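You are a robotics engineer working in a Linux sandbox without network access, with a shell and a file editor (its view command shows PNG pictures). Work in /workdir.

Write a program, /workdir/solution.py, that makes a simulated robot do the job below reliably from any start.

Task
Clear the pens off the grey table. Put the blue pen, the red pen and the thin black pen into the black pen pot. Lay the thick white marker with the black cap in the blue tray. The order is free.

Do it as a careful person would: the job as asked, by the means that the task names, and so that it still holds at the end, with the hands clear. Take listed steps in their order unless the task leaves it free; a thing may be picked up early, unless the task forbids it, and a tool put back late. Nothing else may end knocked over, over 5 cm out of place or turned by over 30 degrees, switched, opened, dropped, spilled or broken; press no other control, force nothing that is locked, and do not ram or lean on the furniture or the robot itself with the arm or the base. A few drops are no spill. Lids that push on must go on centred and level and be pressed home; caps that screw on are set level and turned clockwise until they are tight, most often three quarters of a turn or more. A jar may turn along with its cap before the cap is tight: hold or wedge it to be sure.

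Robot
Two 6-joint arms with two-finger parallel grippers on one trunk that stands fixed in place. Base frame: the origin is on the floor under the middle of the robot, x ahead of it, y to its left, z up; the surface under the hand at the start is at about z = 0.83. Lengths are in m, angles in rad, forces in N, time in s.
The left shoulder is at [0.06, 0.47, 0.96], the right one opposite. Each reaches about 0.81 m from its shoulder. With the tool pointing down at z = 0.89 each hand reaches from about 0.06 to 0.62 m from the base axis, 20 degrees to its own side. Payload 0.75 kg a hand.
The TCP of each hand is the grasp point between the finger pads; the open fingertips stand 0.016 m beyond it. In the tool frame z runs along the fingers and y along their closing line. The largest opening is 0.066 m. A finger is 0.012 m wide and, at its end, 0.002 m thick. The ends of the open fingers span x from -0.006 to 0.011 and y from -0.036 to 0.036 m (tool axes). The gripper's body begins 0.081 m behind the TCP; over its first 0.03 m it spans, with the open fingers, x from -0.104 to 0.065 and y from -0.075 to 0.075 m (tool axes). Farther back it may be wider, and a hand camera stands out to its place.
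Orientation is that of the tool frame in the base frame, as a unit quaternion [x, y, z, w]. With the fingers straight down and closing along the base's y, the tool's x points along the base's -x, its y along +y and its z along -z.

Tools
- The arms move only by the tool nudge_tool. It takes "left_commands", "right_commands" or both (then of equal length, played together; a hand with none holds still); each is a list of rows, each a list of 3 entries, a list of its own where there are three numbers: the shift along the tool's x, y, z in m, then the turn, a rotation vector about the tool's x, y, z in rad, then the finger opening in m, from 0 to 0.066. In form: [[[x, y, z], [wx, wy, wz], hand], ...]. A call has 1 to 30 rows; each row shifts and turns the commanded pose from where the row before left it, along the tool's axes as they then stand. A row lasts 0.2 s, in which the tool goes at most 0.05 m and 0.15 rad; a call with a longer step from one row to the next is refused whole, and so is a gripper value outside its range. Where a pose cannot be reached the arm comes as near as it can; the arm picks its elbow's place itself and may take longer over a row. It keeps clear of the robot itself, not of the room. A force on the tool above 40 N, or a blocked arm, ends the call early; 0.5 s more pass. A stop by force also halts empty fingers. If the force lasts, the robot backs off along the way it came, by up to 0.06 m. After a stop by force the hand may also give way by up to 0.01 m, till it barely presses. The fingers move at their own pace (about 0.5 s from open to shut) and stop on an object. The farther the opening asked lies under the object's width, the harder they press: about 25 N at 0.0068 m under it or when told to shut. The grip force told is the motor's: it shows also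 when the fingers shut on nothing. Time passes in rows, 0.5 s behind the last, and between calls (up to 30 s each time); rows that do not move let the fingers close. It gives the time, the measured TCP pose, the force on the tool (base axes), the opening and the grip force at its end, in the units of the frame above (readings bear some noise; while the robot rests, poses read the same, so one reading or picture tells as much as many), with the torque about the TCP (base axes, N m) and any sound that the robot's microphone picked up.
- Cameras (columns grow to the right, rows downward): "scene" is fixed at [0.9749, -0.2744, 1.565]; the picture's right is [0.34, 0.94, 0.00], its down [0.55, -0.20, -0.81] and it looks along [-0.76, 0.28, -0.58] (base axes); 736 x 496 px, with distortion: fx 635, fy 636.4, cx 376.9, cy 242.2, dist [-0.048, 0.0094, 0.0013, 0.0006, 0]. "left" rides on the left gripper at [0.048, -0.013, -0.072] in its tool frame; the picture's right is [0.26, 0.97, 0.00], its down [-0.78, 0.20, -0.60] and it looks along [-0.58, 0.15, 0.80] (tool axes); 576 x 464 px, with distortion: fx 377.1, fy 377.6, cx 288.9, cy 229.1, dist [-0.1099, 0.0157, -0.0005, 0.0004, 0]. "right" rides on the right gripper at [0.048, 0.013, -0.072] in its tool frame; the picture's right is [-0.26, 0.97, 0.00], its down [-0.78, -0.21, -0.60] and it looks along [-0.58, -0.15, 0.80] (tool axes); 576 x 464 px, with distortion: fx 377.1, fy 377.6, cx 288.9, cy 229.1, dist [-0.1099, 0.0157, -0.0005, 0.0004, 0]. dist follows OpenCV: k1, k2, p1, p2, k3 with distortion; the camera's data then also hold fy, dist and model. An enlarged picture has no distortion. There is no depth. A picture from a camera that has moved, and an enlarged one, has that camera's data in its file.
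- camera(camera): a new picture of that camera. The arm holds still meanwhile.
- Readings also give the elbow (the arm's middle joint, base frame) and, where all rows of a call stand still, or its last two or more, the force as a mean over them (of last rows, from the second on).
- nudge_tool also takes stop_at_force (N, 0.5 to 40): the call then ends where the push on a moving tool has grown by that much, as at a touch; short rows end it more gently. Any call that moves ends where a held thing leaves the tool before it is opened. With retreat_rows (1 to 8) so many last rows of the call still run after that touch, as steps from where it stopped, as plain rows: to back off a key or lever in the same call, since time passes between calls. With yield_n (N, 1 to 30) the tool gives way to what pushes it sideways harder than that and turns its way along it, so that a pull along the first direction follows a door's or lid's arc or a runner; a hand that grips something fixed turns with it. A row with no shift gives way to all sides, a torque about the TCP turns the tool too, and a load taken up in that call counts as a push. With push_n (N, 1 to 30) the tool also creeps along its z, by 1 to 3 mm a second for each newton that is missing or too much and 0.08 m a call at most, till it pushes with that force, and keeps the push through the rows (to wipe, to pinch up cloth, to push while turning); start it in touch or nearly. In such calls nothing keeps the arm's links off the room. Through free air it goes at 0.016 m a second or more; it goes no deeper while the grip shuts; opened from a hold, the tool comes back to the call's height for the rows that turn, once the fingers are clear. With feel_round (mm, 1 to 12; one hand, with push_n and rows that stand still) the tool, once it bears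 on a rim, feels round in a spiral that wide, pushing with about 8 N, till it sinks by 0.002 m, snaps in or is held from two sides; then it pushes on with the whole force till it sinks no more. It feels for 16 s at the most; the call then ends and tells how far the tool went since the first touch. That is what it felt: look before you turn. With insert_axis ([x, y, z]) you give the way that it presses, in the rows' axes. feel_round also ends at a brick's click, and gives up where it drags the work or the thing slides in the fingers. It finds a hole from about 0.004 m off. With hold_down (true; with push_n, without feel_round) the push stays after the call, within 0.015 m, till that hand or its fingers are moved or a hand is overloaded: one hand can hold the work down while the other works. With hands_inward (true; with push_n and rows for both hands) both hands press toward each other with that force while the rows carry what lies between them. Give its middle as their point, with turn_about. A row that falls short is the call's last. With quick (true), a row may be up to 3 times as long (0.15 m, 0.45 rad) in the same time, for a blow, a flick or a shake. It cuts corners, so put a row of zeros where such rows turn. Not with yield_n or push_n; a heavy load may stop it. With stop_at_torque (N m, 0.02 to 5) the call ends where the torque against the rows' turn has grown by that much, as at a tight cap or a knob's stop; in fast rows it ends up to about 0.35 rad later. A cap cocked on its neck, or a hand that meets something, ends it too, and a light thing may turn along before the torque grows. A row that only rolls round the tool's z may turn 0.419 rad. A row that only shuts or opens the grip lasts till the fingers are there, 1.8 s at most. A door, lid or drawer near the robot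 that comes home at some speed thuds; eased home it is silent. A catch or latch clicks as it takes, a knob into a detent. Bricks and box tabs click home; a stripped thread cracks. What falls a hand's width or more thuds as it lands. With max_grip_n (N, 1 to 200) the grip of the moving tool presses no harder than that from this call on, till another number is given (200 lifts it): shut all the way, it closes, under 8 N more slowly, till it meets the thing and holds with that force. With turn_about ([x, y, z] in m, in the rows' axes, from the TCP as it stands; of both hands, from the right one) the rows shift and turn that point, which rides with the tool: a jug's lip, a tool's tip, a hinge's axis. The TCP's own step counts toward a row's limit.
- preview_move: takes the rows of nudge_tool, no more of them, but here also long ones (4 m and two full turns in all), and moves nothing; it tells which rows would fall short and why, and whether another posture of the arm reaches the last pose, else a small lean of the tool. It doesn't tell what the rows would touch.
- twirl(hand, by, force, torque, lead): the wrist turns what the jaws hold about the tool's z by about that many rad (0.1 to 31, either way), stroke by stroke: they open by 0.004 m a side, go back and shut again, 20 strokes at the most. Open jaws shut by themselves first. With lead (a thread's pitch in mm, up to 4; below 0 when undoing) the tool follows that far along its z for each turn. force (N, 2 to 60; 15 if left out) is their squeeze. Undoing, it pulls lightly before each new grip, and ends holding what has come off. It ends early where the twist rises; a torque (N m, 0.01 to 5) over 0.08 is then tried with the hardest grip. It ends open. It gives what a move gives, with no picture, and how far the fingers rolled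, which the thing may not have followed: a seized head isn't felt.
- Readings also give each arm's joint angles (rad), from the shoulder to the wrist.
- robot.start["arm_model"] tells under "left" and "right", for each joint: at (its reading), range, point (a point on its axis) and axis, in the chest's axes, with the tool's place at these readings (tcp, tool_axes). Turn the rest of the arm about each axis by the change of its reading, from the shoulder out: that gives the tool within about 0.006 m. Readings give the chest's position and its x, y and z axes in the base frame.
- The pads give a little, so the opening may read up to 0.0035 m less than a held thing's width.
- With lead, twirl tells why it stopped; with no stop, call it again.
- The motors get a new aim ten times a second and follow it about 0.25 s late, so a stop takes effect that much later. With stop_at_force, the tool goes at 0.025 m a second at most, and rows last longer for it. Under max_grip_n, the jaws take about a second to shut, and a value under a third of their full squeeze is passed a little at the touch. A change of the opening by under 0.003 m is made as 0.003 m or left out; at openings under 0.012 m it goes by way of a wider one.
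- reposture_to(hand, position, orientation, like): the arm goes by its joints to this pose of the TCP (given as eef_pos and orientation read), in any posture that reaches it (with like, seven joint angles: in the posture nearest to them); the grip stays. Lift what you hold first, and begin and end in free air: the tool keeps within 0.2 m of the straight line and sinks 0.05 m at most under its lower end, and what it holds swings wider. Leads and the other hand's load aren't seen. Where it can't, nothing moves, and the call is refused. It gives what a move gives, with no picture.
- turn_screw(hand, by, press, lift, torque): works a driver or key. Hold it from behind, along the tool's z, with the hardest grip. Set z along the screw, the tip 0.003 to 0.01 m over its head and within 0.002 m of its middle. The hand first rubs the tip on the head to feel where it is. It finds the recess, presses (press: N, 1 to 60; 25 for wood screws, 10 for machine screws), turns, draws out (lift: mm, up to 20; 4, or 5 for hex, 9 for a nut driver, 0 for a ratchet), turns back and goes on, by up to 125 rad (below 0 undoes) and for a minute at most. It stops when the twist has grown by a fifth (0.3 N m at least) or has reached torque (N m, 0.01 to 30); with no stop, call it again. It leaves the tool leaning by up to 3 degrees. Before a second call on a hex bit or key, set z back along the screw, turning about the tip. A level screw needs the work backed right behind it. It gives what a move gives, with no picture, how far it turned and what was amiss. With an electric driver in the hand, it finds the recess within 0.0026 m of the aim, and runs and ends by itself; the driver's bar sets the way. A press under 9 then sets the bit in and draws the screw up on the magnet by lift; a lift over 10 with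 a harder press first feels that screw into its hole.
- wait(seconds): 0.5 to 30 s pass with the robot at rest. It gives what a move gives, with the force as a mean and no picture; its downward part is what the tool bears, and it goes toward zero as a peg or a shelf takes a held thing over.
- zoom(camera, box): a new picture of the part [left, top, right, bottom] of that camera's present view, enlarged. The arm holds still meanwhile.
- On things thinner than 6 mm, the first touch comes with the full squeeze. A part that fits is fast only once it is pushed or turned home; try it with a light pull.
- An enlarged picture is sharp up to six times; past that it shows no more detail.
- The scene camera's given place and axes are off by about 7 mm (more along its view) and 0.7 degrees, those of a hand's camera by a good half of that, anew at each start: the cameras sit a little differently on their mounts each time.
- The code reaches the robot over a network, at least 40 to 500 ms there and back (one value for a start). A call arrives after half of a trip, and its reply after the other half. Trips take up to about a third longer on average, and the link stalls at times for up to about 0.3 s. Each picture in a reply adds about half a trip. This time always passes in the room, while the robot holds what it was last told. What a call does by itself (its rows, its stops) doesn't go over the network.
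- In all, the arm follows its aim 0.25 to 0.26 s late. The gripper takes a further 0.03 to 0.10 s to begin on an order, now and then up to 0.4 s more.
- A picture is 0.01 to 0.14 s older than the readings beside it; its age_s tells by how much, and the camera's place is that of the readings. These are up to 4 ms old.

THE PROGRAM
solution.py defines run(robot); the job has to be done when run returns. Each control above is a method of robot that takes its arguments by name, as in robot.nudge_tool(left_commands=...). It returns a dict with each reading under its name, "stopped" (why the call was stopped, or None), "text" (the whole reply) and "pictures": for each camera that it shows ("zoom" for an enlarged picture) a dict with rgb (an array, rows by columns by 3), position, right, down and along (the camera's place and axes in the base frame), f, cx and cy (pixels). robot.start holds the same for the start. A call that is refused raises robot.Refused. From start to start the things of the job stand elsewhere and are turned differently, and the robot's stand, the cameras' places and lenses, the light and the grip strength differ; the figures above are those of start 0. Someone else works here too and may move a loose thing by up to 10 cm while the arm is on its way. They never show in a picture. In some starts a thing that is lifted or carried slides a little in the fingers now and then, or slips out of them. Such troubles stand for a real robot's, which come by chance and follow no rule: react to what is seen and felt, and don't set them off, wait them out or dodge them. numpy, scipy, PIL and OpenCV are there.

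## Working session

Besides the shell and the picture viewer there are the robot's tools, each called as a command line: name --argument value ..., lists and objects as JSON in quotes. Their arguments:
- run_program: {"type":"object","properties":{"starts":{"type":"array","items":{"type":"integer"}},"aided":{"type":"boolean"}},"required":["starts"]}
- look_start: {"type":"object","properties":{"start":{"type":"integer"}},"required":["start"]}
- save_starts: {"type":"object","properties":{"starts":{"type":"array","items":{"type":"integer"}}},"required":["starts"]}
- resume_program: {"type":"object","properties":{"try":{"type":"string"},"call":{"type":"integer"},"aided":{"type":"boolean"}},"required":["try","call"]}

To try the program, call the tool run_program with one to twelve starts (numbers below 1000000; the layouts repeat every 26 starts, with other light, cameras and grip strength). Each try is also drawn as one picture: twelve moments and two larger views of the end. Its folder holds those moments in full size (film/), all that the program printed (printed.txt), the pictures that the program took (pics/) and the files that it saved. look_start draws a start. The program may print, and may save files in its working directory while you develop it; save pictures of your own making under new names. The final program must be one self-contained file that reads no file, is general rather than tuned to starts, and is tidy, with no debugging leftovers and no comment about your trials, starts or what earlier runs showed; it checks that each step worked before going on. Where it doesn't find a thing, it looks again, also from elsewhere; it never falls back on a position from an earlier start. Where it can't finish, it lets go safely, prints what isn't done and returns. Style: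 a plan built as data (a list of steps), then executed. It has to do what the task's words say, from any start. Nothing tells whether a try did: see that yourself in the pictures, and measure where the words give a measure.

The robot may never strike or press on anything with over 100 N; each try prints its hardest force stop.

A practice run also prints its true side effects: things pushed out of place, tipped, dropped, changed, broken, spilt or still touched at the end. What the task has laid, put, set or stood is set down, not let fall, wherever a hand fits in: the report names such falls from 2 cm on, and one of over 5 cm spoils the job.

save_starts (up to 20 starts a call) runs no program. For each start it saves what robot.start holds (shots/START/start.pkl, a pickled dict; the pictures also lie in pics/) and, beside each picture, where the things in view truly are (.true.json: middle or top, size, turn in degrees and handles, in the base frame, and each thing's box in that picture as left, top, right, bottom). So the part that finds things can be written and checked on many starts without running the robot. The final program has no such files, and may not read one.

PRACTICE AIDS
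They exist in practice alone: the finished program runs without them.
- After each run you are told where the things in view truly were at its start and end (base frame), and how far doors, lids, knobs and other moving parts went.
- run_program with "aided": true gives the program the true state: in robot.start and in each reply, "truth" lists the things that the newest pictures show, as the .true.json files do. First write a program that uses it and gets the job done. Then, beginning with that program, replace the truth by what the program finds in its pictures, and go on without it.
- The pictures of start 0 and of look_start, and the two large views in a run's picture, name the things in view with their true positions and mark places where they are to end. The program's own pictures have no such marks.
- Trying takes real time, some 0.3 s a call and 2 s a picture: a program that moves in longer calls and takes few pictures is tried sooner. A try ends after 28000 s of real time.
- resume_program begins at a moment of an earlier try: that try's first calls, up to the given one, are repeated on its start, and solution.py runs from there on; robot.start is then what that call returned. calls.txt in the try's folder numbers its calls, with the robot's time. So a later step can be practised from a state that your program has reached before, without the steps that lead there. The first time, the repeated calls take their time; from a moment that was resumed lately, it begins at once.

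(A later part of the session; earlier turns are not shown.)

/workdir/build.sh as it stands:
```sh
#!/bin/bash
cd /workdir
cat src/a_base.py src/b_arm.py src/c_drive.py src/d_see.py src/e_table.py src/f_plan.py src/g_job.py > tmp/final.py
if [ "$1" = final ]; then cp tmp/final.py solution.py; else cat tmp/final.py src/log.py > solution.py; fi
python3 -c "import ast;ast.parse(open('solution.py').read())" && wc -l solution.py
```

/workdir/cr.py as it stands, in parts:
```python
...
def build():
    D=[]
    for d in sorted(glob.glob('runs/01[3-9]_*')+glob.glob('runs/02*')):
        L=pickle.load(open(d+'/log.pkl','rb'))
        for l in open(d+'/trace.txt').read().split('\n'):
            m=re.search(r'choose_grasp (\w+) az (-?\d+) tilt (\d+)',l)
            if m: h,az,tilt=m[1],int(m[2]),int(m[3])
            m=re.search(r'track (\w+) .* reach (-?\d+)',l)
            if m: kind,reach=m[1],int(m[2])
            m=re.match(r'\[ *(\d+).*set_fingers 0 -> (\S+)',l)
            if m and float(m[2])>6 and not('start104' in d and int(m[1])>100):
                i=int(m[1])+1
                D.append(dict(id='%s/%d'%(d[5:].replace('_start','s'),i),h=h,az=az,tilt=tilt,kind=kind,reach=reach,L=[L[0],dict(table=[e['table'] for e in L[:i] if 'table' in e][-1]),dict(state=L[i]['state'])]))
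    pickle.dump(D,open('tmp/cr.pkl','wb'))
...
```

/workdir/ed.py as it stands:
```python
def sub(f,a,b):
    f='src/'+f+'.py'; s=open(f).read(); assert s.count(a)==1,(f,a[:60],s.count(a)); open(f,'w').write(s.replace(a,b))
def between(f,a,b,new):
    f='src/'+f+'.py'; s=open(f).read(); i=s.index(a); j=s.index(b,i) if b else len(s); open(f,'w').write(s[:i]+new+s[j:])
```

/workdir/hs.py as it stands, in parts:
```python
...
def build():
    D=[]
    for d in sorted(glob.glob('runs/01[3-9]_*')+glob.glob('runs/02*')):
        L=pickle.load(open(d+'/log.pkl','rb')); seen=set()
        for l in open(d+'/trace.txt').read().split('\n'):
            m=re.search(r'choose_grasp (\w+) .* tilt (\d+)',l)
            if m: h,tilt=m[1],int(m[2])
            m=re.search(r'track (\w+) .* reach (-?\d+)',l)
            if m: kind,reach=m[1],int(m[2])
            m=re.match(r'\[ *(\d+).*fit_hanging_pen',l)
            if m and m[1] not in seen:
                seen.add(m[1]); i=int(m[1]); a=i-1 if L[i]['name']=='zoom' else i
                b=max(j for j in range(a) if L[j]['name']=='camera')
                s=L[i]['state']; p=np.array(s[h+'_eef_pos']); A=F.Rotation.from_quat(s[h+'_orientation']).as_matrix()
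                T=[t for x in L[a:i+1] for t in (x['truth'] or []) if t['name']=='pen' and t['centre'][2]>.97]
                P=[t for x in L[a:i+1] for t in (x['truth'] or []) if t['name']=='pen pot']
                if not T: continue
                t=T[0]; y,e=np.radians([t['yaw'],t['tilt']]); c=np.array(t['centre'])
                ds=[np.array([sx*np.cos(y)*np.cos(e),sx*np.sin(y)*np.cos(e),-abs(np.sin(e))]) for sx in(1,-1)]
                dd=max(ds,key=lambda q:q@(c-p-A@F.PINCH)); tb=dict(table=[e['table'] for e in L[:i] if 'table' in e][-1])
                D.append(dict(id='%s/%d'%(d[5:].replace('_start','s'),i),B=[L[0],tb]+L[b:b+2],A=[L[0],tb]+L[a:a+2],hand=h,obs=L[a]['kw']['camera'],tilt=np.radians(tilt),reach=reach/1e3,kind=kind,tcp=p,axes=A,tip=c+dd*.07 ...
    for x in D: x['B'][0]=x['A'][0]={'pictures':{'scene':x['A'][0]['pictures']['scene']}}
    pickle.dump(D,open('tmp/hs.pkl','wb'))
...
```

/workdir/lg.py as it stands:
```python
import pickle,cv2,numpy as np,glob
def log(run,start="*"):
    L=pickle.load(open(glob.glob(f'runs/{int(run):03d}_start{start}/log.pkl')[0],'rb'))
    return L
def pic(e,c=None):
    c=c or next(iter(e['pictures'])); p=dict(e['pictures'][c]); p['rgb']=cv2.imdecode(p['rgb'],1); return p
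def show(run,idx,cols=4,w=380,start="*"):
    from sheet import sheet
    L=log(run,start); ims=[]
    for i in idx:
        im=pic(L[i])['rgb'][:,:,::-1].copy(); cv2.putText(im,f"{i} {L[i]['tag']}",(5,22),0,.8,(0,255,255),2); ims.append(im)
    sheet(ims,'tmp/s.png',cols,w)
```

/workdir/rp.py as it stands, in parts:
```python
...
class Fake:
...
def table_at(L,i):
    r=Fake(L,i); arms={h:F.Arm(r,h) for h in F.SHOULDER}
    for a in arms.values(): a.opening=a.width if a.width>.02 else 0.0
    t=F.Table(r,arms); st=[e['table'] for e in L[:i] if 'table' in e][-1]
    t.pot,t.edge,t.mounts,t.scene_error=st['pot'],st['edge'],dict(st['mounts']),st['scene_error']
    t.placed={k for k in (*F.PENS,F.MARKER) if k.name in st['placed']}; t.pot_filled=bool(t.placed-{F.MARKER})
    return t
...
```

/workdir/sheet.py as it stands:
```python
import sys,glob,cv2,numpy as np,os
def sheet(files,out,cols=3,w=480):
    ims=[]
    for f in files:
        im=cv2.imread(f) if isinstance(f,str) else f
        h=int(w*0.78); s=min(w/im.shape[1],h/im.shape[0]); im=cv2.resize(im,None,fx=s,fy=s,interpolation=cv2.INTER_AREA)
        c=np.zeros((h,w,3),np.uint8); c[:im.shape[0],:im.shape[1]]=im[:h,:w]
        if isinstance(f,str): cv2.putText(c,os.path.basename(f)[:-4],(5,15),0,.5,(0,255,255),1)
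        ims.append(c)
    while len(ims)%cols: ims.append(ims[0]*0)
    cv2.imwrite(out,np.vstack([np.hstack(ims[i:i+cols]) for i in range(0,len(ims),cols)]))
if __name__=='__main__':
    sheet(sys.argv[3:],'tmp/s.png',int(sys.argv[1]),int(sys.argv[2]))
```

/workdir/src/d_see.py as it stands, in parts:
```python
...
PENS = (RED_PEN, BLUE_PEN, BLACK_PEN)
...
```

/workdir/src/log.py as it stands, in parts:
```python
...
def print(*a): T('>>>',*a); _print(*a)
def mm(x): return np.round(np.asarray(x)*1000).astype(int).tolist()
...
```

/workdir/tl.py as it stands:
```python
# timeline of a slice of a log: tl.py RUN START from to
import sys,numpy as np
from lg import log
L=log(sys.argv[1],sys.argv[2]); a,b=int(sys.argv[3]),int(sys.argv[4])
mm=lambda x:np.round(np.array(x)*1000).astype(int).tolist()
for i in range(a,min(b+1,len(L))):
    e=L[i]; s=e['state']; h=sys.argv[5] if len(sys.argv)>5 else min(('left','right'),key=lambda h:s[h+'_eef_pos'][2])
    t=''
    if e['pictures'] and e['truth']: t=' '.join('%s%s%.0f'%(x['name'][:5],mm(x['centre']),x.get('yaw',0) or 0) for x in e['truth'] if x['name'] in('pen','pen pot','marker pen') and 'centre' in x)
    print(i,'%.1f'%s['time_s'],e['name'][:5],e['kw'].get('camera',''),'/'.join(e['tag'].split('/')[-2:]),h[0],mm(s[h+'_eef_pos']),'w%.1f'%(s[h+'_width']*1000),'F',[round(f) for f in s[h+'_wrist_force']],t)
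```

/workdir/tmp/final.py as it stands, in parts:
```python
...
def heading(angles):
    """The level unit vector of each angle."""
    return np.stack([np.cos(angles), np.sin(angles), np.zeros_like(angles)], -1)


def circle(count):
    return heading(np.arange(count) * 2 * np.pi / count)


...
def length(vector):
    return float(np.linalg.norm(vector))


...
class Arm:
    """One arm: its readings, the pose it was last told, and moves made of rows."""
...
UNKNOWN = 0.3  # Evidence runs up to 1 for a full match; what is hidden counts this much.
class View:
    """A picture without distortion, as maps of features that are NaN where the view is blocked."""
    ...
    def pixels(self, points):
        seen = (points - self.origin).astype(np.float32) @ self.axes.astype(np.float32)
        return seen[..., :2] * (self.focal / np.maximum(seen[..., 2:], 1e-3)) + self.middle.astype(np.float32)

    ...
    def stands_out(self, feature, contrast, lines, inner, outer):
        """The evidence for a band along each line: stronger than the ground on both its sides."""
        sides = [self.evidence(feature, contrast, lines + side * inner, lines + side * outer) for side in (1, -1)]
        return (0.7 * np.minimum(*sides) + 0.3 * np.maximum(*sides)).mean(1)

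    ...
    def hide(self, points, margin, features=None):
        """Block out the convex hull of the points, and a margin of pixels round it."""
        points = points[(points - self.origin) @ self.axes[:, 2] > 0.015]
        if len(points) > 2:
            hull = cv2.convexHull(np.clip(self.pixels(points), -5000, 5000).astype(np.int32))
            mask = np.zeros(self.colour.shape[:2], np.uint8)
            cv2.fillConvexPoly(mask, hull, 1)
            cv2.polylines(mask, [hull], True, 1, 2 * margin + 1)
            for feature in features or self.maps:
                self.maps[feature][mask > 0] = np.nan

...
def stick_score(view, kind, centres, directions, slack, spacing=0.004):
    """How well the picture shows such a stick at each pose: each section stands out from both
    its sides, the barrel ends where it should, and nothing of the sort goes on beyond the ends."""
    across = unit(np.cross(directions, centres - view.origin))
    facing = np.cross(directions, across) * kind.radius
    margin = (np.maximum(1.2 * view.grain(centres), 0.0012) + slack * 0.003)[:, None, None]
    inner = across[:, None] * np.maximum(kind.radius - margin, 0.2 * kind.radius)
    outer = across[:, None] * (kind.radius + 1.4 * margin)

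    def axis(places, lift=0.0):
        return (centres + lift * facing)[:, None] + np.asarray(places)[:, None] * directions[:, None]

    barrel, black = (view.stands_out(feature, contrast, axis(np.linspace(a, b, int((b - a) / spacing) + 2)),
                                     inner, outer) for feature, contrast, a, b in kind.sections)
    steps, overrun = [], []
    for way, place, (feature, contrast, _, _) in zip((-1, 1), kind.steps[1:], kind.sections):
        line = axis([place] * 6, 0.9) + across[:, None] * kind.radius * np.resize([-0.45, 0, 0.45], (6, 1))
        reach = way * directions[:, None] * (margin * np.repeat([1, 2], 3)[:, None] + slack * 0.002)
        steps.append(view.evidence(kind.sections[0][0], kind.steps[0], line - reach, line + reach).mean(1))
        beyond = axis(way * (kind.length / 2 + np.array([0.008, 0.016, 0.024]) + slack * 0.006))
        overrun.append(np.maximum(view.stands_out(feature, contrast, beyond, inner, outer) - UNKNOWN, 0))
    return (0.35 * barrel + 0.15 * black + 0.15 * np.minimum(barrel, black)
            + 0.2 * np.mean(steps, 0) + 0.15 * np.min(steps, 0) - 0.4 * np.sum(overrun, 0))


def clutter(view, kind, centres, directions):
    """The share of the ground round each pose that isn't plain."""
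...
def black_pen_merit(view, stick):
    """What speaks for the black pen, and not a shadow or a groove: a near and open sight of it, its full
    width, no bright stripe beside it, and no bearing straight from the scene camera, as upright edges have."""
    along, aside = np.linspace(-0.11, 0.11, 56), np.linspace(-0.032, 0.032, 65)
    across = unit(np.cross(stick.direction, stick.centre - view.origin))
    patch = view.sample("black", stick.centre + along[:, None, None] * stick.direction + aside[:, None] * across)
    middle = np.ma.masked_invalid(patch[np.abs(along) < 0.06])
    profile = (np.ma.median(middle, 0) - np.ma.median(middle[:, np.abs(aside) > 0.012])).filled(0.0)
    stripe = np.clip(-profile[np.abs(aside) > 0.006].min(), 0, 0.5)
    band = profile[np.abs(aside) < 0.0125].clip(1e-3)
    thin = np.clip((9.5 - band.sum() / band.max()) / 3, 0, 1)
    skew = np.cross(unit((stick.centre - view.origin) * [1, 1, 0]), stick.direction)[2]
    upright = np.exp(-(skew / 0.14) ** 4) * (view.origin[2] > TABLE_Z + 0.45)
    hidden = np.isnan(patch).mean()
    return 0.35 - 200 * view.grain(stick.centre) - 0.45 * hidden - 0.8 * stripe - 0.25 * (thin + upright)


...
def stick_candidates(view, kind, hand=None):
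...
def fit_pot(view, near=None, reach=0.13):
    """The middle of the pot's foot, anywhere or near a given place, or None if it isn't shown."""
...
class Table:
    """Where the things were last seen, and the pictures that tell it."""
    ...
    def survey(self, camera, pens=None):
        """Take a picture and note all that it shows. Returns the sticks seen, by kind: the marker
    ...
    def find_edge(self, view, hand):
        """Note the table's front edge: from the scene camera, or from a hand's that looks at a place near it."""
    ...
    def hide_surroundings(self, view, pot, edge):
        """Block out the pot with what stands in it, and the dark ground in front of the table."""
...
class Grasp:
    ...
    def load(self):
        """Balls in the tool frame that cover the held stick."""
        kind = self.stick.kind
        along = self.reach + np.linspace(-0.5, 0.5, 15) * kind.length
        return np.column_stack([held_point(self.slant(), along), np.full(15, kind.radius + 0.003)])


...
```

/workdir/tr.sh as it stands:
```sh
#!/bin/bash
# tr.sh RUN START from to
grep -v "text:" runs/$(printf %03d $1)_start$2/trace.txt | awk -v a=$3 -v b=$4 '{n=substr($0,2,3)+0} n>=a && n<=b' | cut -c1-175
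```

```bash
cd /workdir && ./tr.sh 22 133 200 275; ./tr.sh 21 127 1 27; python3 -c "
from lg import *
show(22,[205,208,222,246],4,480,133)
import shutil; shutil.copy('tmp/s.png','tmp/s1.png')
show(21,[6,9,25],3,480,127)
"; python3 tl.py 22 133 203 250 | grep camer
```

```text
[200 269.3] lies_about None False
[202 275.9] survey scene | mark [272, -140, 839] 147 0.73 | pot [441, -48, 825] tray [485, -331] edge 196
[203 275.9] survey scene | mark [272, -140, 839] 147 0.73 | pot [441, -49, 827] tray [485, -331] edge 196
[203 275.9] choose_grasp right az 147 tilt 15 roll 0 reach 0 open 48
[205 287.1] survey right | mark [298, -170, 841] -34 0.68 | pot [441, -49, 827] tray [485, -331] edge 184
[205 287.1] calibrate [17, -10, 0]
[205 287.1] choose_grasp right az 146 tilt 15 roll 0 reach 0 open 48
[208 291.7] track mark [302, -170, 838] -34 0.77 moved [4, 0, -3] reach 4 aside 1 below 38
[214 297.1] feel_down dz -0.6 lag 8.8 F [0.0, -0.2, 14.4]
[222 302.8] track mark [305, -168, 838] -34 0.76 moved [3, 1, 0] reach -5 aside -9 below 1
[223 304.3] set_fingers 0 -> 15.5 F [4.2, 4.7, 0.4]
[225 308.4] let_go at [342, -236, 969] [3.2, 1.8, 2.9] pot [441, -49, 827]
[226 309.6] set_fingers 48 -> 48.0 F [3.2, 2.1, 2.3]
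[226 309.6] >>> Could not lay the marker in the blue tray: the right arm was halted: stopped in row 5 (right hand): the held thing left the tool; the commanded pose is now the
[229 315.3] survey scene | mark [341, -214, 839] 173 0.74 | pot [441, -48, 829] tray [485, -331] edge 196
[230 315.3] survey scene | mark [341, -214, 839] 173 0.74 | pot [441, -48, 825] tray [485, -331] edge 196
[230 315.3] choose_grasp right az 173 tilt 15 roll 0 reach 0 open 48
[232 327.2] survey right | mark [329, -217, 843] 174 0.70 | pot [441, -48, 825] tray [485, -331] edge 168
[232 327.2] calibrate [5, -12, 0]
[232 327.2] choose_grasp right az 174 tilt 15 roll 0 reach 0 open 48
[235 331.0] track mark [330, -220, 834] 173 0.62 moved [1, -3, -8] reach 8 aside 3 below 43
[240 335.8] feel_down dz 3.0 lag 8.8 F [3.5, 0.9, 16.2]
[248 341.5] track mark [332, -219, 836] 174 0.60 moved [3, 1, 1] reach -9 aside -5 below 3
[249 343.0] set_fingers 0 -> 16.7 F [-3.1, -1.6, -2.4]
[250 344.9] >>> Could not lay the marker in the blue tray: the right arm was halted: stopped in row 4 (right hand): the held thing left the tool; the commanded pose is now the
[250 344.9] let_go at [330, -221, 941] [0.1, 0.1, 1.1] pot [429, -51, 825]
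[251 346.1] set_fingers 48 -> 48.0 F [-0.8, 0.2, 1.0]
[254 353.6] survey scene | mark [327, -216, 839] 176 0.72 | pot [429, -50, 825] tray [473, -333] edge 186
[255 353.6] survey scene | mark [327, -217, 839] 176 0.72 | pot [429, -51, 827] tray [473, -333] edge 186
[255 353.6] choose_grasp right az 356 tilt 15 roll 0 reach 0 open 48
[257 362.9] survey right | mark [336, -236, 829] 174 0.75 | pot [429, -51, 827] tray [473, -333] edge 186
[257 362.9] calibrate [14, -32, 0]
[257 362.9] choose_grasp right az 354 tilt 15 roll 0 reach 0 open 48
[260 366.7] track mark [340, -231, 834] 173 0.69 moved [4, 5, 5] reach 12 aside 2 below 30
[267 372.9] feel_down dz -0.7 lag 8.2 F [-0.9, 0.6, 14.9]
[275 378.6] track mark [343, -231, 835] 174 0.70 moved [2, 0, 1] reach 3 aside 4 below 2
[  3   7.6] survey scene | mark [252, -13, 839] 149 0.72 | red  [409, -106, 835] -9 0.83 | blue [322, 311, 835] -95 0.84 | blac [376, 288, 835] 106 0.72 | pot [316, 96, 828] t
[  4   7.6] survey scene | mark [252, -13, 839] 149 0.73 | red  [409, -106, 835] -9 0.84 | blue [321, 311, 835] -95 0.84 | blac [376, 288, 835] 106 0.72 | pot [315, 96, 828] t
[  4   7.6] choose_grasp right az 149 tilt 15 roll 0 reach 0 open 48
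[  6  23.4] survey right | mark [288, -25, 850] -33 0.60 | pot [315, 96, 828] tray [315, -327] edge 169
[  6  23.4] calibrate [36, -12, 0]
[  6  23.4] choose_grasp right az 147 tilt 15 roll 0 reach 0 open 48
[  9  28.3] track mark [294, -29, 847] -34 0.64 moved [5, -4, -3] reach -3 aside 2 below 41
[ 16  34.9] feel_down dz -3.6 lag 11.9 F [8.1, 9.9, 15.5]
[ 25  41.6] track mark [298, -29, 845] -34 0.62 moved [4, -1, -2] reach -5 aside -9 below 0
[ 26  43.1] set_fingers 0 -> 15.7 F [-1.3, -3.3, 0.4]
203 275.9 camer scene search/survey l [282, 494, 1117] w26.0 F [9, 0, 4] pen[431, -48, 892]-26 pen p[438, -50, 878]-1 pen[439, -66, 893]-33 pen[450, -49, 892]-39 marke[270, -142, 840]146
204 287.1 nudge  point_camera/travel r [330, -201, 958] w66.0 F [-9, -10, -2] 
205 287.1 camer right look_closely/survey r [330, -201, 958] w66.0 F [-9, -10, -2] pen[431, -48, 892]-26 pen p[438, -50, 878]-1 pen[439, -66, 893]-33 pen[450, -49, 892]-39 marke[270, -142, 840]146
208 291.7 camer right straddle/track r [307, -172, 889] w48.0 F [3, 1, 6] pen[431, -48, 892]-26 pen p[438, -50, 878]-1 pen[439, -66, 893]-33 pen[450, -49, 892]-39 marke[270, -142, 840]146
222 302.8 camer right straddle/track r [294, -173, 853] w48.0 F [-1, -1, -10] pen[431, -48, 892]-26 pen p[438, -50, 878]-1 pen[439, -66, 893]-33 pen[450, -49, 892]-39 marke[270, -142, 840]146
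229 315.3 camer scene review/survey l [279, 494, 1117] w26.0 F [-1, 1, -2] pen[431, -48, 892]-26 pen p[438, -50, 878]-1 pen[439, -66, 893]-33 pen[450, -49, 892]-39 marke[339, -215, 840]173
230 315.3 camer scene search/survey l [279, 494, 1117] w26.0 F [-1, 1, -2] pen[431, -48, 892]-26 pen p[438, -50, 878]-1 pen[439, -66, 893]-33 pen[450, -49, 892]-39 marke[339, -215, 840]173
231 327.2 nudge  point_camera/travel r [419, -244, 957] w66.0 F [-13, -9, -3] 
232 327.2 camer right look_closely/survey r [419, -244, 957] w66.0 F [-13, -9, -3] pen[431, -48, 892]-26 pen p[438, -50, 878]-1 pen[439, -66, 893]-33 pen[450, -49, 892]-39 marke[339, -215, 840]173
235 331.0 camer right straddle/track r [338, -217, 891] w48.0 F [3, 1, 6] pen[431, -48, 892]-26 pen p[438, -50, 878]-1 pen[439, -66, 893]-33 pen[450, -49, 892]-39 marke[339, -215, 840]173
248 341.5 camer right straddle/track r [322, -222, 853] w48.0 F [-2, 0, -9] pen[431, -48, 892]-26 pen p[438, -50, 878]-1 pen[439, -66, 893]-33 pen[450, -49, 892]-39 marke[339, -215, 840]173Traceback (most recent call last):
  File "<string>", line 3, in <module>
    show(22,[205,208,222,246],4,480,133)
    ~~~~^^^^^^^^^^^^^^^^^^^^^^^^^^^^^^^^
  File "/workdir/lg.py", line 11, in show
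    im=pic(L[i])['rgb'][:,:,::-1].copy(); cv2.putText(im,f"{i} {L[i]['tag']}",(5,22),0,.8,(0,255,255),2); ims.append(im)
       ~~~^^^^^^
  File "/workdir/lg.py", line 6, in pic
    c=c or next(iter(e['pictures'])); p=dict(e['pictures'][c]); p['rgb']=cv2.imdecode(p['rgb'],1); return p
           ~~~~^^^^^^^^^^^^^^^^^^^^^
StopIteration
```

```bash
cd /workdir && cat rp.py; cat > ov.py <<'E'
"""overlay of the estimate (red) and the truth (green) on track views: ov.py RUN START calls..."""
import sys,numpy as np,cv2
from rp import *
from lg import log,pic
from sheet import sheet
L=log(sys.argv[1],sys.argv[2]); ims=[]
for i in map(int,sys.argv[3:]):
    e=L[i]; h=e['kw']['camera']; v=F.View(pic(e)); im=(np.exp(np.nan_to_num(v.colour,nan=2.4))-10).clip(0,255).astype(np.uint8)[:,:,::-1].copy()
    name,c,dr=e['prior'] if 'prior' in e else ('marker',*e['table']['sticks']['marker'][:2])
    def draw(c,d,col,l=0.0675):
        p=v.pixels(np.array([c-d*l,c,c+d*l])).astype(int)
        for q in p: cv2.circle(im,tuple(map(int,q)),5,col,2)
    draw(c,dr,(0,0,255))
    for t in e['truth']:
        if t['name'] in('pen','marker pen'): draw(np.array(t['centre']),F.heading(np.radians(t['yaw'])),(0,255,0))
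    ims.append(im)
sheet(ims,'tmp/s.png',len(ims),520)
E
python3 ov.py 22 133 205 208 222
```

```text
import sys,glob,pickle,re,numpy as np,cv2,importlib
sys.path.insert(0,'tmp'); import final as F
from lg import pic
mm=lambda x:np.round(np.array(x)*1000).astype(int).tolist()
class Fake:
    def __init__(s,L,i):
        s.L=L; s.i=i; s.start={**L[i]['state'],'pictures':{'scene':pic(L[0],'scene')}}
    def camera(s,camera,**k):
        e=s.L[s.i]; s.i+=1; return {'pictures':{c:pic(e,c) for c in e['pictures']}}
    zoom=camera
def table_at(L,i):
    r=Fake(L,i); arms={h:F.Arm(r,h) for h in F.SHOULDER}
    for a in arms.values(): a.opening=a.width if a.width>.02 else 0.0
    t=F.Table(r,arms); st=[e['table'] for e in L[:i] if 'table' in e][-1]
    t.pot,t.edge,t.mounts,t.scene_error=st['pot'],st['edge'],dict(st['mounts']),st['scene_error']
    t.placed={k for k in (*F.PENS,F.MARKER) if k.name in st['placed']}; t.pot_filled=bool(t.placed-{F.MARKER})
    return t
def hovers(runs):
    for d in sorted(sum([glob.glob(f'runs/{int(r):03d}_*') for r in runs],[])):
        L=pickle.load(open(d+'/log.pkl','rb'))
        for l in open(d+'/trace.txt').read().split('\n'):
            m=re.search(r'choose_grasp (\w+) .* tilt (\d+)',l)
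            if m: h,tilt=m[1],int(m[2])
            m=re.search(r'track (\w+) .* reach (-?\d+)',l)
            if m: kind,reach=m[1],int(m[2])
            m=re.match(r'\[ *(\d+).*fit_hanging_pen (\d)',l)
            if m:
                i=int(m[1]); a=i-1 if L[i]['name']=='zoom' else i
                b=max(j for j in range(a) if L[j]['name']=='camera')
                s=L[i]['state']; p=np.array(s[h+'_eef_pos']); A=F.Rotation.from_quat(s[h+'_orientation']).as_matrix()
                T=[t for x in L[a:i+1] for t in (x['truth'] or []) if t['name']=='pen' and t['centre'][2]>.97]
                P=[t for x in L[a:i+1] for t in (x['truth'] or []) if t['name']=='pen pot']
                if not T: continue
                t=T[0]; y,e=np.radians([t['yaw'],t['tilt']]); c=np.array(t['centre'])
                ds=[np.array([sx*np.cos(y)*np.cos(e),sx*np.sin(y)*np.cos(e),-abs(np.sin(e))]) for sx in(1,-1)]
                dd=max(ds,key=lambda q:q@(c-p-A@F.PINCH))
                yield dict(name='%s/%d'%(d[5:].replace('_start','s'),i),L=L,before=b,after=a,hand=h,obs=L[a]['kw']['camera'],tilt=np.radians(tilt),reach=reach/1e3,kind=kind,tcp=p,axes=A,tip=c+dd*.071,down=dd,pot=F.at_height(P[0]['centre'],.83))
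if __name__=='__main__':
    for H in hovers(sys.argv[1:]):
        t=table_at(H['L'],H['after']); V=t.pot_views(H['obs']); P=[F.fit_pot(v,t.pot) for v in V]
        print(H['name'],H['kind'],'est-true',mm(t.pot-H['pot']),'fits-true',[None if p is None else mm(p-H['pot']) for p in P])
```

View /workdir/tmp/s.png

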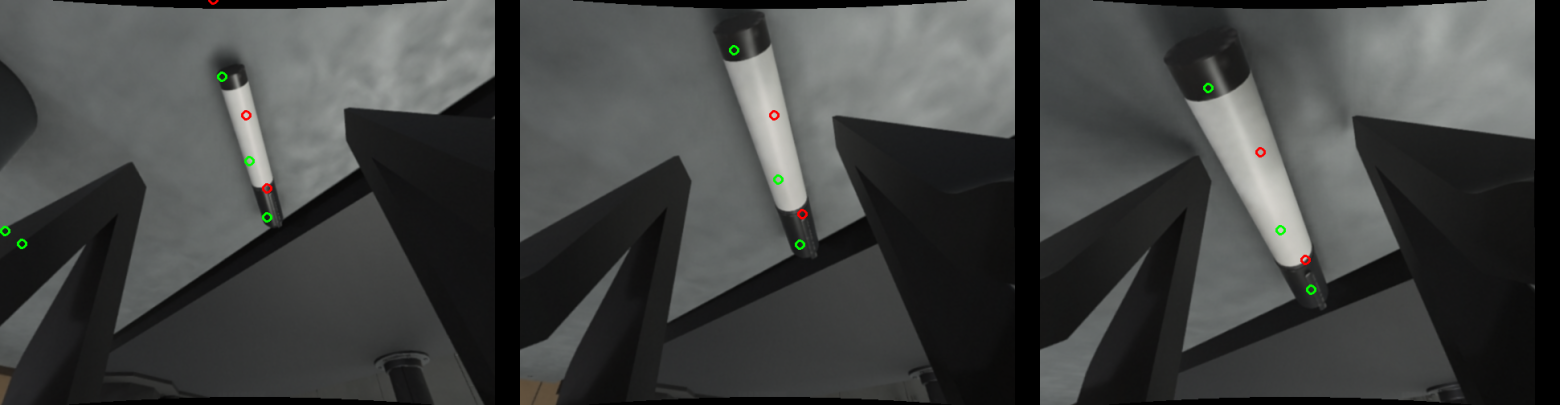

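```bash
cd /workdir && cat > cs.py <<'E'
"""close surveys: errors of marker / red / blue.  cs.py [build] [scene]"""
import sys,glob,pickle,os,numpy as np,re
from rp import *
from multiprocessing import Pool
def build():
    D=[]
    for d in sorted(glob.glob('runs/01[7-9]_*')+glob.glob('runs/02*')):
        if not os.path.exists(d+'/log.pkl'): continue
        L=pickle.load(open(d+'/log.pkl','rb'))
        if 'start104' in d: L=L[:300]
        first=[t for t in L[0]['truth'] if t['name']=='pen'] if L[0]['truth'] else []
        for i,e in enumerate(L):
            if e['tag'].endswith('look_closely/survey') and e['truth']:
                nxt=next((x for x in L[i:i+5] if 'prior' in x),None)
                if nxt is None: continue
                name,c,dr=nxt['prior']
                T=[t for t in e['truth'] if t['name']==('marker pen' if name=='marker' else 'pen') and t['centre'][2]<0.86]
                if not T: continue
                t=min(T,key=lambda t:np.linalg.norm(np.array(t['centre'])-c))
                if np.linalg.norm(np.array(t['centre'])-c)>0.06: continue
                st=[x['table'] for x in L[:i] if 'table' in x][-1]
                D.append(dict(id='%s/%d'%(d[5:].replace('_start','s'),i),kind=name,truth=t,L=[{**L[0],'pictures':{'scene':L[0]['pictures']['scene']}},dict(table={**st,'mounts':e['table']['mounts']}),e]))
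    pickle.dump(D,open('tmp/cs.pkl','wb'))
def one(x):
    t=table_at(x['L'],2); h=x['L'][2]['kw']['camera']; kind={k.name:k for k in(*F.PENS,F.MARKER)}[x['kind']]
    view=t.view(h); hand=t.arms[h].tcp
    pot=F.fit_pot(view,t.pot) if F.length((t.pot-hand)[:2])<0.25 else None
    t.hide_surroundings(view,t.pot if pot is None else pot,t.find_edge(view,hand))
    C=sorted(F.stick_candidates(view,kind,hand),key=lambda s:-s.score); a=F.heading(np.radians(x['truth']['yaw']))
    return x['id'],x['kind'],[((s.centre-x['truth']['centre'])@a*1000,(s.centre-x['truth']['centre'])@np.cross(F.UP,a)*1000,s.direction@a,s.score) for s in C]
if __name__=='__main__':
    if 'build' in sys.argv: build()
    D=[x for x in pickle.load(open('tmp/cs.pkl','rb')) if x['kind']!='black pen' or 'black' in sys.argv]
    cv2.setNumThreads(1)
    with Pool(2) as p: R=p.map(one,D,4)
    for k in sorted({r[1] for r in R}):
        v=np.array([r[2][0] for r in R if r[1]==k]); sg=np.sign(np.median(v[:,2]))
        print(k,len(v),'reversed',int((v[:,2]*sg<0).sum()),'along sd %.1f'%v[:,0].std(),'score',np.round(np.percentile(v[:,3],[0,5,50]),2))
        M=[]
        for r in R:
            if r[1]!=k: continue
            good=max([c[3] for c in r[2] if c[2]*sg>0.97 and abs(c[1])<30 and abs(c[0])<35],default=0); bad=max([c[3] for c in r[2] if c[2]*sg<-0.9],default=0)
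            M.append(good-bad)
            if good-bad<0.08: print('   ',r[0],'good %.2f reversed %.2f'%(good,bad),np.round(r[2][0],2))
        print('    margins',np.round(np.percentile(M,[0,5,25,50]),2))
E
time python3 cs.py build
```

```text
blue pen 55 reversed 0 along sd 6.6 score [0.58 0.78 0.85]
    019s104/277 good 0.58 reversed 0.58 [-15.7   -5.44   1.     0.58]
    margins [0.   0.16 0.2  0.23]
marker 64 reversed 2 along sd 8.7 score [0.47 0.62 0.82]
    019s115/6 good 0.62 reversed 0.57 [3.46 2.06 1.   0.62]
    021s127/6 good 0.60 reversed 0.60 [-29.25   3.37  -0.99   0.6 ]
    022s133/205 good 0.67 reversed 0.68 [-38.69   7.34  -1.     0.68]
    022s136/6 good 0.58 reversed 0.50 [  3.66 -16.55   1.     0.58]
    022s141/13 good 0.68 reversed 0.67 [ 3.61 -0.48  1.    0.68]
    margins [-0.01  0.05  0.21  0.25]
red pen 59 reversed 0 along sd 5.7 score [0.75 0.78 0.87]
    margins [0.18 0.24 0.26 0.3 ]
real	1m38.459s
user	3m2.618s
sys	0m7.379s
```

```bash
cd /workdir && python3 - <<'E'
from ed import *
sub('d_see','''    for way, place, (feature, contrast, _, _) in zip((-1, 1), kind.steps[1:], kind.sections):
''','''    for way, place, sections in zip((-1, 1), kind.steps[1:], (kind.sections, kind.sections[1:])):
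''')
sub('d_see','''        overrun.append(np.maximum(view.stands_out(feature, contrast, beyond, inner, outer) - UNKNOWN, 0))
''','''        going_on = [view.stands_out(feature, contrast, beyond, inner, outer) for feature, contrast, _, _ in sections]
        overrun.append(np.maximum(np.max(going_on, 0) - UNKNOWN, 0))
''')
E
./build.sh; time python3 cs.py
```

```text
1625 solution.py
blue pen 55 reversed 0 along sd 6.6 score [0.58 0.78 0.85]
    019s104/277 good 0.58 reversed 0.58 [-15.7   -5.44   1.     0.58]
    margins [0.   0.18 0.22 0.25]
marker 64 reversed 2 along sd 8.7 score [0.47 0.62 0.82]
    021s127/6 good 0.60 reversed 0.60 [-29.25   3.37  -0.99   0.6 ]
    022s133/205 good 0.67 reversed 0.68 [-38.69   7.34  -1.     0.68]
    022s136/6 good 0.58 reversed 0.50 [  3.66 -16.55   1.     0.58]
    022s141/13 good 0.68 reversed 0.67 [ 3.61 -0.48  1.    0.68]
    margins [-0.01  0.08  0.25  0.28]
red pen 59 reversed 0 along sd 5.7 score [0.75 0.78 0.87]
    margins [0.19 0.25 0.28 0.32]
real	1m41.435s
user	3m10.028s
sys	0m6.477s
```

```bash
cd /workdir && cat > cs2.py <<'E'
import sys
from cs import *
from sheet import sheet
D={x['id']:x for x in pickle.load(open('tmp/cs.pkl','rb'))}; ims=[]
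for id in sys.argv[1:]:
    x=D[id]; t=table_at(x['L'],2); h=x['L'][2]['kw']['camera']; kind={k.name:k for k in(*F.PENS,F.MARKER)}[x['kind']]
    view=t.view(h); hand=t.arms[h].tcp; t.hide_surroundings(view,t.pot,t.find_edge(view,hand))
    C=sorted(F.stick_candidates(view,kind,hand),key=lambda s:-s.score); a=F.heading(np.radians(x['truth']['yaw']))
    im=(np.exp(np.nan_to_num(view.colour,nan=2.4))-10).clip(0,255).astype(np.uint8)[:,:,::-1].copy()
    im[np.isnan(view.maps['black'])]+=np.array([40,0,0],np.uint8)
    done=set()
    for s in C:
        sg=s.direction@a>0
        if sg in done or abs(s.direction@a)<.9: continue
        done.add(sg)
        print(id,'right' if sg else 'reversed','%.2f'%s.score,'raw %.2f'%F.stick_score(view,kind,s.centre[None],s.direction[None],0)[0],'clutter %.2f'%F.clutter(view,kind,s.centre[None],s.direction[None])[0],mm(s.centre))
        for l in(-.0675-.024,-.0675-.008,-.0675,-.061,.019,.0675):
            q=view.pixels(s.centre+s.direction*l).astype(int); cv2.circle(im,(int(q[0])+(8 if sg else -8),int(q[1])),3,(0,255,0) if sg else (0,0,255),-1)
    ims.append(im)
sheet(ims,'tmp/s.png',len(ims),400)
E
python3 cs2.py 021s127/6 022s133/205 022s136/6 022s141/13
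```

```text
021s127/6 reversed 0.60 raw 0.70 clutter 0.06 [288, -25, 850]
021s127/6 right 0.60 raw 0.73 clutter 0.09 [253, -2, 854]
022s133/205 reversed 0.68 raw 0.73 clutter 0.07 [298, -170, 841]
022s133/205 right 0.67 raw 0.74 clutter 0.09 [264, -147, 843]
022s136/6 right 0.58 raw 0.87 clutter 0.41 [377, -228, 836]
022s136/6 reversed 0.50 raw 0.70 clutter 0.26 [340, -242, 832]
022s141/13 right 0.68 raw 0.74 clutter 0.07 [295, -128, 836]
022s141/13 reversed 0.67 raw 0.72 clutter 0.06 [329, -153, 836]
```

View /workdir/tmp/s.png

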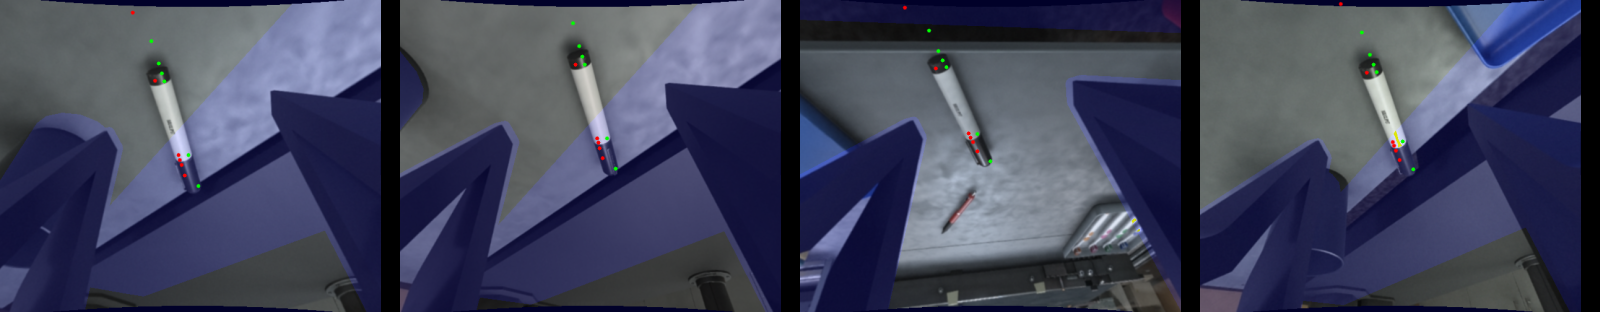

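```bash
cd /workdir && python3 - <<'E'
from ed import *
sub('d_see','''            hull = cv2.convexHull(np.clip(self.pixels(points), -5000, 5000).astype(np.int32))
''','''            corners = self.pixels(points)
            corners /= np.maximum(np.linalg.norm(corners, axis=1, keepdims=True) / 15000, 1)
            hull = cv2.convexHull(corners.astype(np.int32))
''')
E
./build.sh; python3 cs2.py 021s127/6 022s133/205 022s136/6 022s141/13; time python3 cs.py black
```

```text
1627 solution.py
021s127/6 right 0.72 raw 0.85 clutter 0.09 [254, -2, 854]
021s127/6 reversed 0.47 raw 0.64 clutter 0.17 [286, -22, 846]
022s133/205 right 0.85 raw 0.90 clutter 0.06 [264, -147, 843]
022s133/205 reversed 0.58 raw 0.69 clutter 0.15 [298, -169, 840]
022s136/6 right 0.58 raw 0.87 clutter 0.41 [377, -228, 836]
022s136/6 reversed 0.50 raw 0.70 clutter 0.26 [340, -242, 832]
022s141/13 right 0.75 raw 0.81 clutter 0.07 [295, -128, 835]
022s141/13 reversed 0.56 raw 0.69 clutter 0.14 [327, -150, 831]
black pen 60 reversed 25 along sd 9.8 score [0.64 0.72 0.96]
    018s1023/158 good 0.94 reversed 0.94 [-8.77 -0.85  1.    0.94]
    018s1034/185 good 0.78 reversed 0.87 [-15.67   6.07  -1.     0.87]
    018s1034/213 good 0.83 reversed 0.81 [-6.01  6.33  1.    0.83]
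    018s1034/234 good 0.78 reversed 0.76 [-11.4    0.91   1.     0.78]
    018s1038/146 good 0.88 reversed 0.95 [-14.35   8.11  -1.     0.95]
    018s1047/133 good 1.05 reversed 1.01 [-9.22  7.2   1.    1.05]
    018s26/85 good 1.02 reversed 1.03 [-9.16  1.71 -1.    1.03]
    018s27/112 good 0.64 reversed 0.63 [22.91 11.43  1.    0.64]
    018s27/191 good 0.71 reversed 0.72 [-4.85  3.59 -0.99  0.72]
    019s104/109 good 0.99 reversed 0.98 [-3.39  2.51  1.    0.99]
    019s104/291 good 0.84 reversed 0.81 [8.18 1.38 1.   0.84]
    019s105/38 good 1.01 reversed 1.00 [0.93 3.43 1.   1.01]
    019s106/46 good 0.77 reversed 0.84 [-9.77  1.4  -1.    0.84]
    019s107/73 good 1.04 reversed 1.05 [ 5.14 15.88 -1.    1.05]
    019s108/103 good 0.68 reversed 0.70 [-18.47  -0.28  -1.     0.7 ]
    019s108/197 good 0.81 reversed 0.78 [ -4.43 -15.1    1.     0.81]
    019s109/171 good 0.82 reversed 0.83 [10.41  7.96 -1.    0.83]
    019s109/184 good 0.86 reversed 0.87 [ 8.76  6.93 -1.    0.87]
    019s110/14 good 0.98 reversed 0.95 [3.9  7.87 1.   0.98]
    019s111/106 good 1.08 reversed 1.05 [-6.84  4.52  1.    1.08]
    019s112/184 good 0.92 reversed 0.89 [-1.35 -1.48  1.    0.92]
    019s113/44 good 0.99 reversed 0.98 [-7.46 -1.74  1.    0.99]
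    019s114/121 good 1.10 reversed 1.09 [-5.64  1.52  1.    1.1 ]
    019s115/49 good 0.97 reversed 0.96 [-7.08  3.36  1.    0.97]
    020s1022/182 good 0.92 reversed 0.96 [ 1.34 -2.03 -0.99  0.96]
    020s1034/177 good 0.65 reversed 0.75 [-26.23   6.35  -1.     0.75]
    020s104/113 good 0.96 reversed 0.95 [-3.11  2.79  1.    0.96]
    020s108/104 good 0.69 reversed 0.65 [-1.211e+01  1.000e-02  1.000e+00  6.900e-01]
    020s109/174 good 0.86 reversed 0.84 [15.93  6.7   1.    0.86]
    020s114/135 good 1.11 reversed 1.11 [-4.96  1.62  1.    1.11]
    020s116/59 good 1.03 reversed 1.02 [4.1  3.17 1.   1.03]
    020s117/17 good 0.75 reversed 0.87 [ 3.4  -2.6  -1.    0.87]
    021s118/51 good 0.98 reversed 0.97 [-2.07  3.92  1.    0.98]
    021s119/164 good 1.01 reversed 0.99 [-0.13 -2.55  1.    1.01]
    021s119/187 good 0.93 reversed 0.96 [-11.75  -1.44  -1.     0.96]
    021s119/218 good 0.94 reversed 0.91 [ 0.73 -0.81  1.    0.94]
    021s120/15 good 0.98 reversed 0.94 [-4.63 -4.19  1.    0.98]
    021s121/76 good 0.96 reversed 0.95 [ 3.34 10.07  1.    0.96]
    021s122/115 good 1.06 reversed 1.05 [-0.89 -4.35  1.    1.06]
    021s123/111 good 1.00 reversed 0.98 [-1.4  -5.92  1.    1.  ]
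    021s124/60 good 0.77 reversed 0.79 [-13.04   5.74  -1.     0.79]
    021s125/112 good 0.90 reversed 0.96 [-20.38   9.47  -1.     0.96]
    021s126/107 good 1.03 reversed 1.02 [-0.45  2.18  1.    1.03]
    021s127/49 good 1.05 reversed 1.05 [-20.26   1.47  -1.     1.05]
    021s128/208 good 0.84 reversed 0.93 [-13.15   8.76  -1.     0.93]
    021s128/254 good 0.85 reversed 0.87 [-5.93 -6.1  -1.    0.87]
    021s129/152 good 1.09 reversed 1.10 [-18.97   3.98  -1.     1.1 ]
    022s130/124 good 0.99 reversed 0.98 [-2.27  3.79  1.    0.99]
    022s131/106 good 1.02 reversed 1.02 [-6.93  4.08 -1.    1.02]
    022s132/48 good 0.83 reversed 0.78 [-20.93  -1.73   0.99   0.83]
    022s133/76 good 1.07 reversed 1.07 [ 5.46 16.21 -1.    1.07]
    022s134/66 good 0.76 reversed 0.77 [-19.72   3.35  -1.     0.77]
    022s135/167 good 0.90 reversed 0.87 [18.46  4.53  1.    0.9 ]
    022s136/15 good 0.91 reversed 0.90 [2.91 6.52 1.   0.91]
    022s137/111 good 1.05 reversed 1.02 [-9.51  4.72  1.    1.05]
    022s138/187 good 0.91 reversed 0.92 [ 0.04 -3.56 -0.99  0.92]
    022s138/210 good 0.99 reversed 1.00 [-15.07  -5.24  -1.     1.  ]
    022s139/105 good 0.88 reversed 0.90 [-14.95   4.61  -1.     0.9 ]
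    022s140/181 good 1.10 reversed 1.10 [-5.21  2.34  1.    1.1 ]
    022s141/55 good 1.04 reversed 1.03 [-6.51  1.83  1.    1.04]
    margins [-0.13 -0.09 -0.01  0.01]
blue pen 55 reversed 0 along sd 6.6 score [0.58 0.78 0.85]
    019s104/277 good 0.58 reversed 0.58 [-15.7   -5.44   1.     0.58]
    margins [0.   0.18 0.22 0.25]
marker 64 reversed 0 along sd 6.7 score [0.47 0.64 0.82]
    019s115/6 good 0.55 reversed 0.50 [3.46 2.06 1.   0.55]
    022s136/6 good 0.58 reversed 0.50 [  3.66 -16.55   1.     0.58]
    margins [0.06 0.18 0.25 0.29]
red pen 59 reversed 0 along sd 5.7 score [0.75 0.78 0.87]
    margins [0.19 0.25 0.28 0.32]
real	2m9.825s
user	4m3.532s
sys	0m9.196s
```

View /workdir/tmp/s.png

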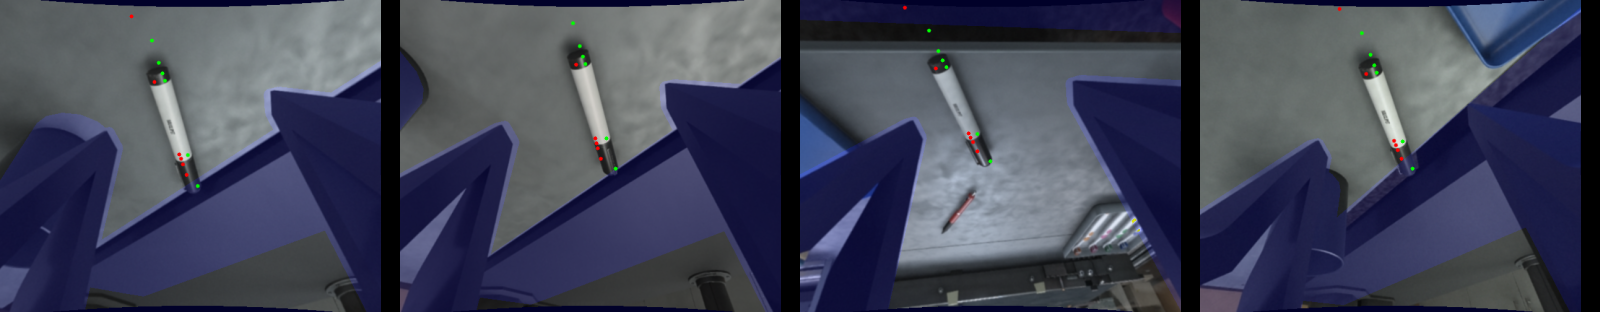

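```bash
cd /workdir && cat > ss.py <<'E'
"""scene surveys of the logs: scores and errors of marker / red / blue"""
import sys,glob,pickle,os,numpy as np
from rp import *
from multiprocessing import Pool
def one(d):
    L=pickle.load(open(d+'/log.pkl','rb')); i=next(i for i,e in enumerate(L) if e['tag'].endswith('survey')); e=L[i]
    r=Fake(L,i); arms={h:F.Arm(r,h) for h in F.SHOULDER}; t=F.Table(r,arms); seen=t.survey('scene',F.PENS[:2]); out=[]
    P=[x for x in e['truth'] if x['name']=='pen pot']; bias=(t.pot-P[0]['centre'])*[1,1,0] if P and t.pot is not None else 0
    for k in (F.MARKER,*F.PENS[:2]):
        s=seen.get(k); T=[x for x in e['truth'] if x['name']==('marker pen' if k==F.MARKER else 'pen')]
        if s is None or not T: out.append((d[5:],k.name,0,0,0)); continue
        x=min(T,key=lambda x:F.length(s.centre-bias-x['centre']))
        out.append((d[5:],k.name,s.score,F.length(s.centre-bias-x['centre'])*1000,s.direction@F.heading(np.radians(x['yaw']))))
    return out
if __name__=='__main__':
    cv2.setNumThreads(1)
    with Pool(2) as p: R=sum(p.map(one,[d for d in sorted(glob.glob('runs/01[7-9]_*')+glob.glob('runs/02*')) if os.path.exists(d+'/log.pkl')]),[])
    for k in sorted({r[1] for r in R}):
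        v=np.array([r[2:] for r in R if r[1]==k]); print(k,len(v),np.round(np.sort(v[:,0])[:6],2),'median %.2f'%np.median(v[:,0]))
        for r in R:
            if r[1]==k and (r[2]<0.55 or r[3]>25 or r[4]<0.9): print('   ',r[0],np.round(r[2:],2))
E
time python3 ss.py; cp src/d_see.py tmp/d_see_new.py; python3 - <<'E'
from ed import *
sub('d_see','(kind.sections, kind.sections[1:])','(kind.sections[:1], kind.sections[1:])')
E
./build.sh; python3 ss.py; cp tmp/d_see_new.py src/d_see.py; ./build.sh
```

```text
blue pen 50 [0.   0.   0.53 0.57 0.59 0.62] median 0.79
    018_start1023 [0 0 0]
    019_start107 [0.53 5.29 1.  ]
    019_start113 [0 0 0]
marker 50 [0.   0.   0.   0.   0.46 0.46] median 0.75
    018_start1034 [0 0 0]
    018_start1038 [0 0 0]
    019_start107 [0.54 2.73 1.  ]
    019_start115 [0.46 1.54 1.  ]
    020_start1022 [0.46 4.39 1.  ]
    021_start128 [0 0 0]
    022_start141 [0 0 0]
red pen 50 [0.   0.   0.49 0.63 0.69 0.69] median 0.82
    018_start1034 [0 0 0]
    020_start1034 [ 0.49 11.01  1.  ]
    020_start117 [0 0 0]
1627 solution.py
blue pen 50 [0.   0.   0.53 0.57 0.59 0.62] median 0.79
    018_start1023 [0 0 0]
    019_start107 [0.53 5.29 1.  ]
    019_start113 [0 0 0]
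marker 50 [0.   0.   0.   0.   0.46 0.46] median 0.75
    018_start1034 [0 0 0]
    018_start1038 [0 0 0]
    019_start107 [0.54 2.76 1.  ]
    019_start115 [0.46 1.54 1.  ]
    020_start1022 [0.46 4.39 1.  ]
    021_start128 [0 0 0]
    022_start141 [0 0 0]
red pen 50 [0.   0.   0.49 0.63 0.69 0.69] median 0.82
    018_start1034 [0 0 0]
    020_start1034 [ 0.49 11.01  1.  ]
    020_start117 [0 0 0]
1627 solution.py
real	1m31.635s
user	2m32.951s
sys	0m9.856s
```

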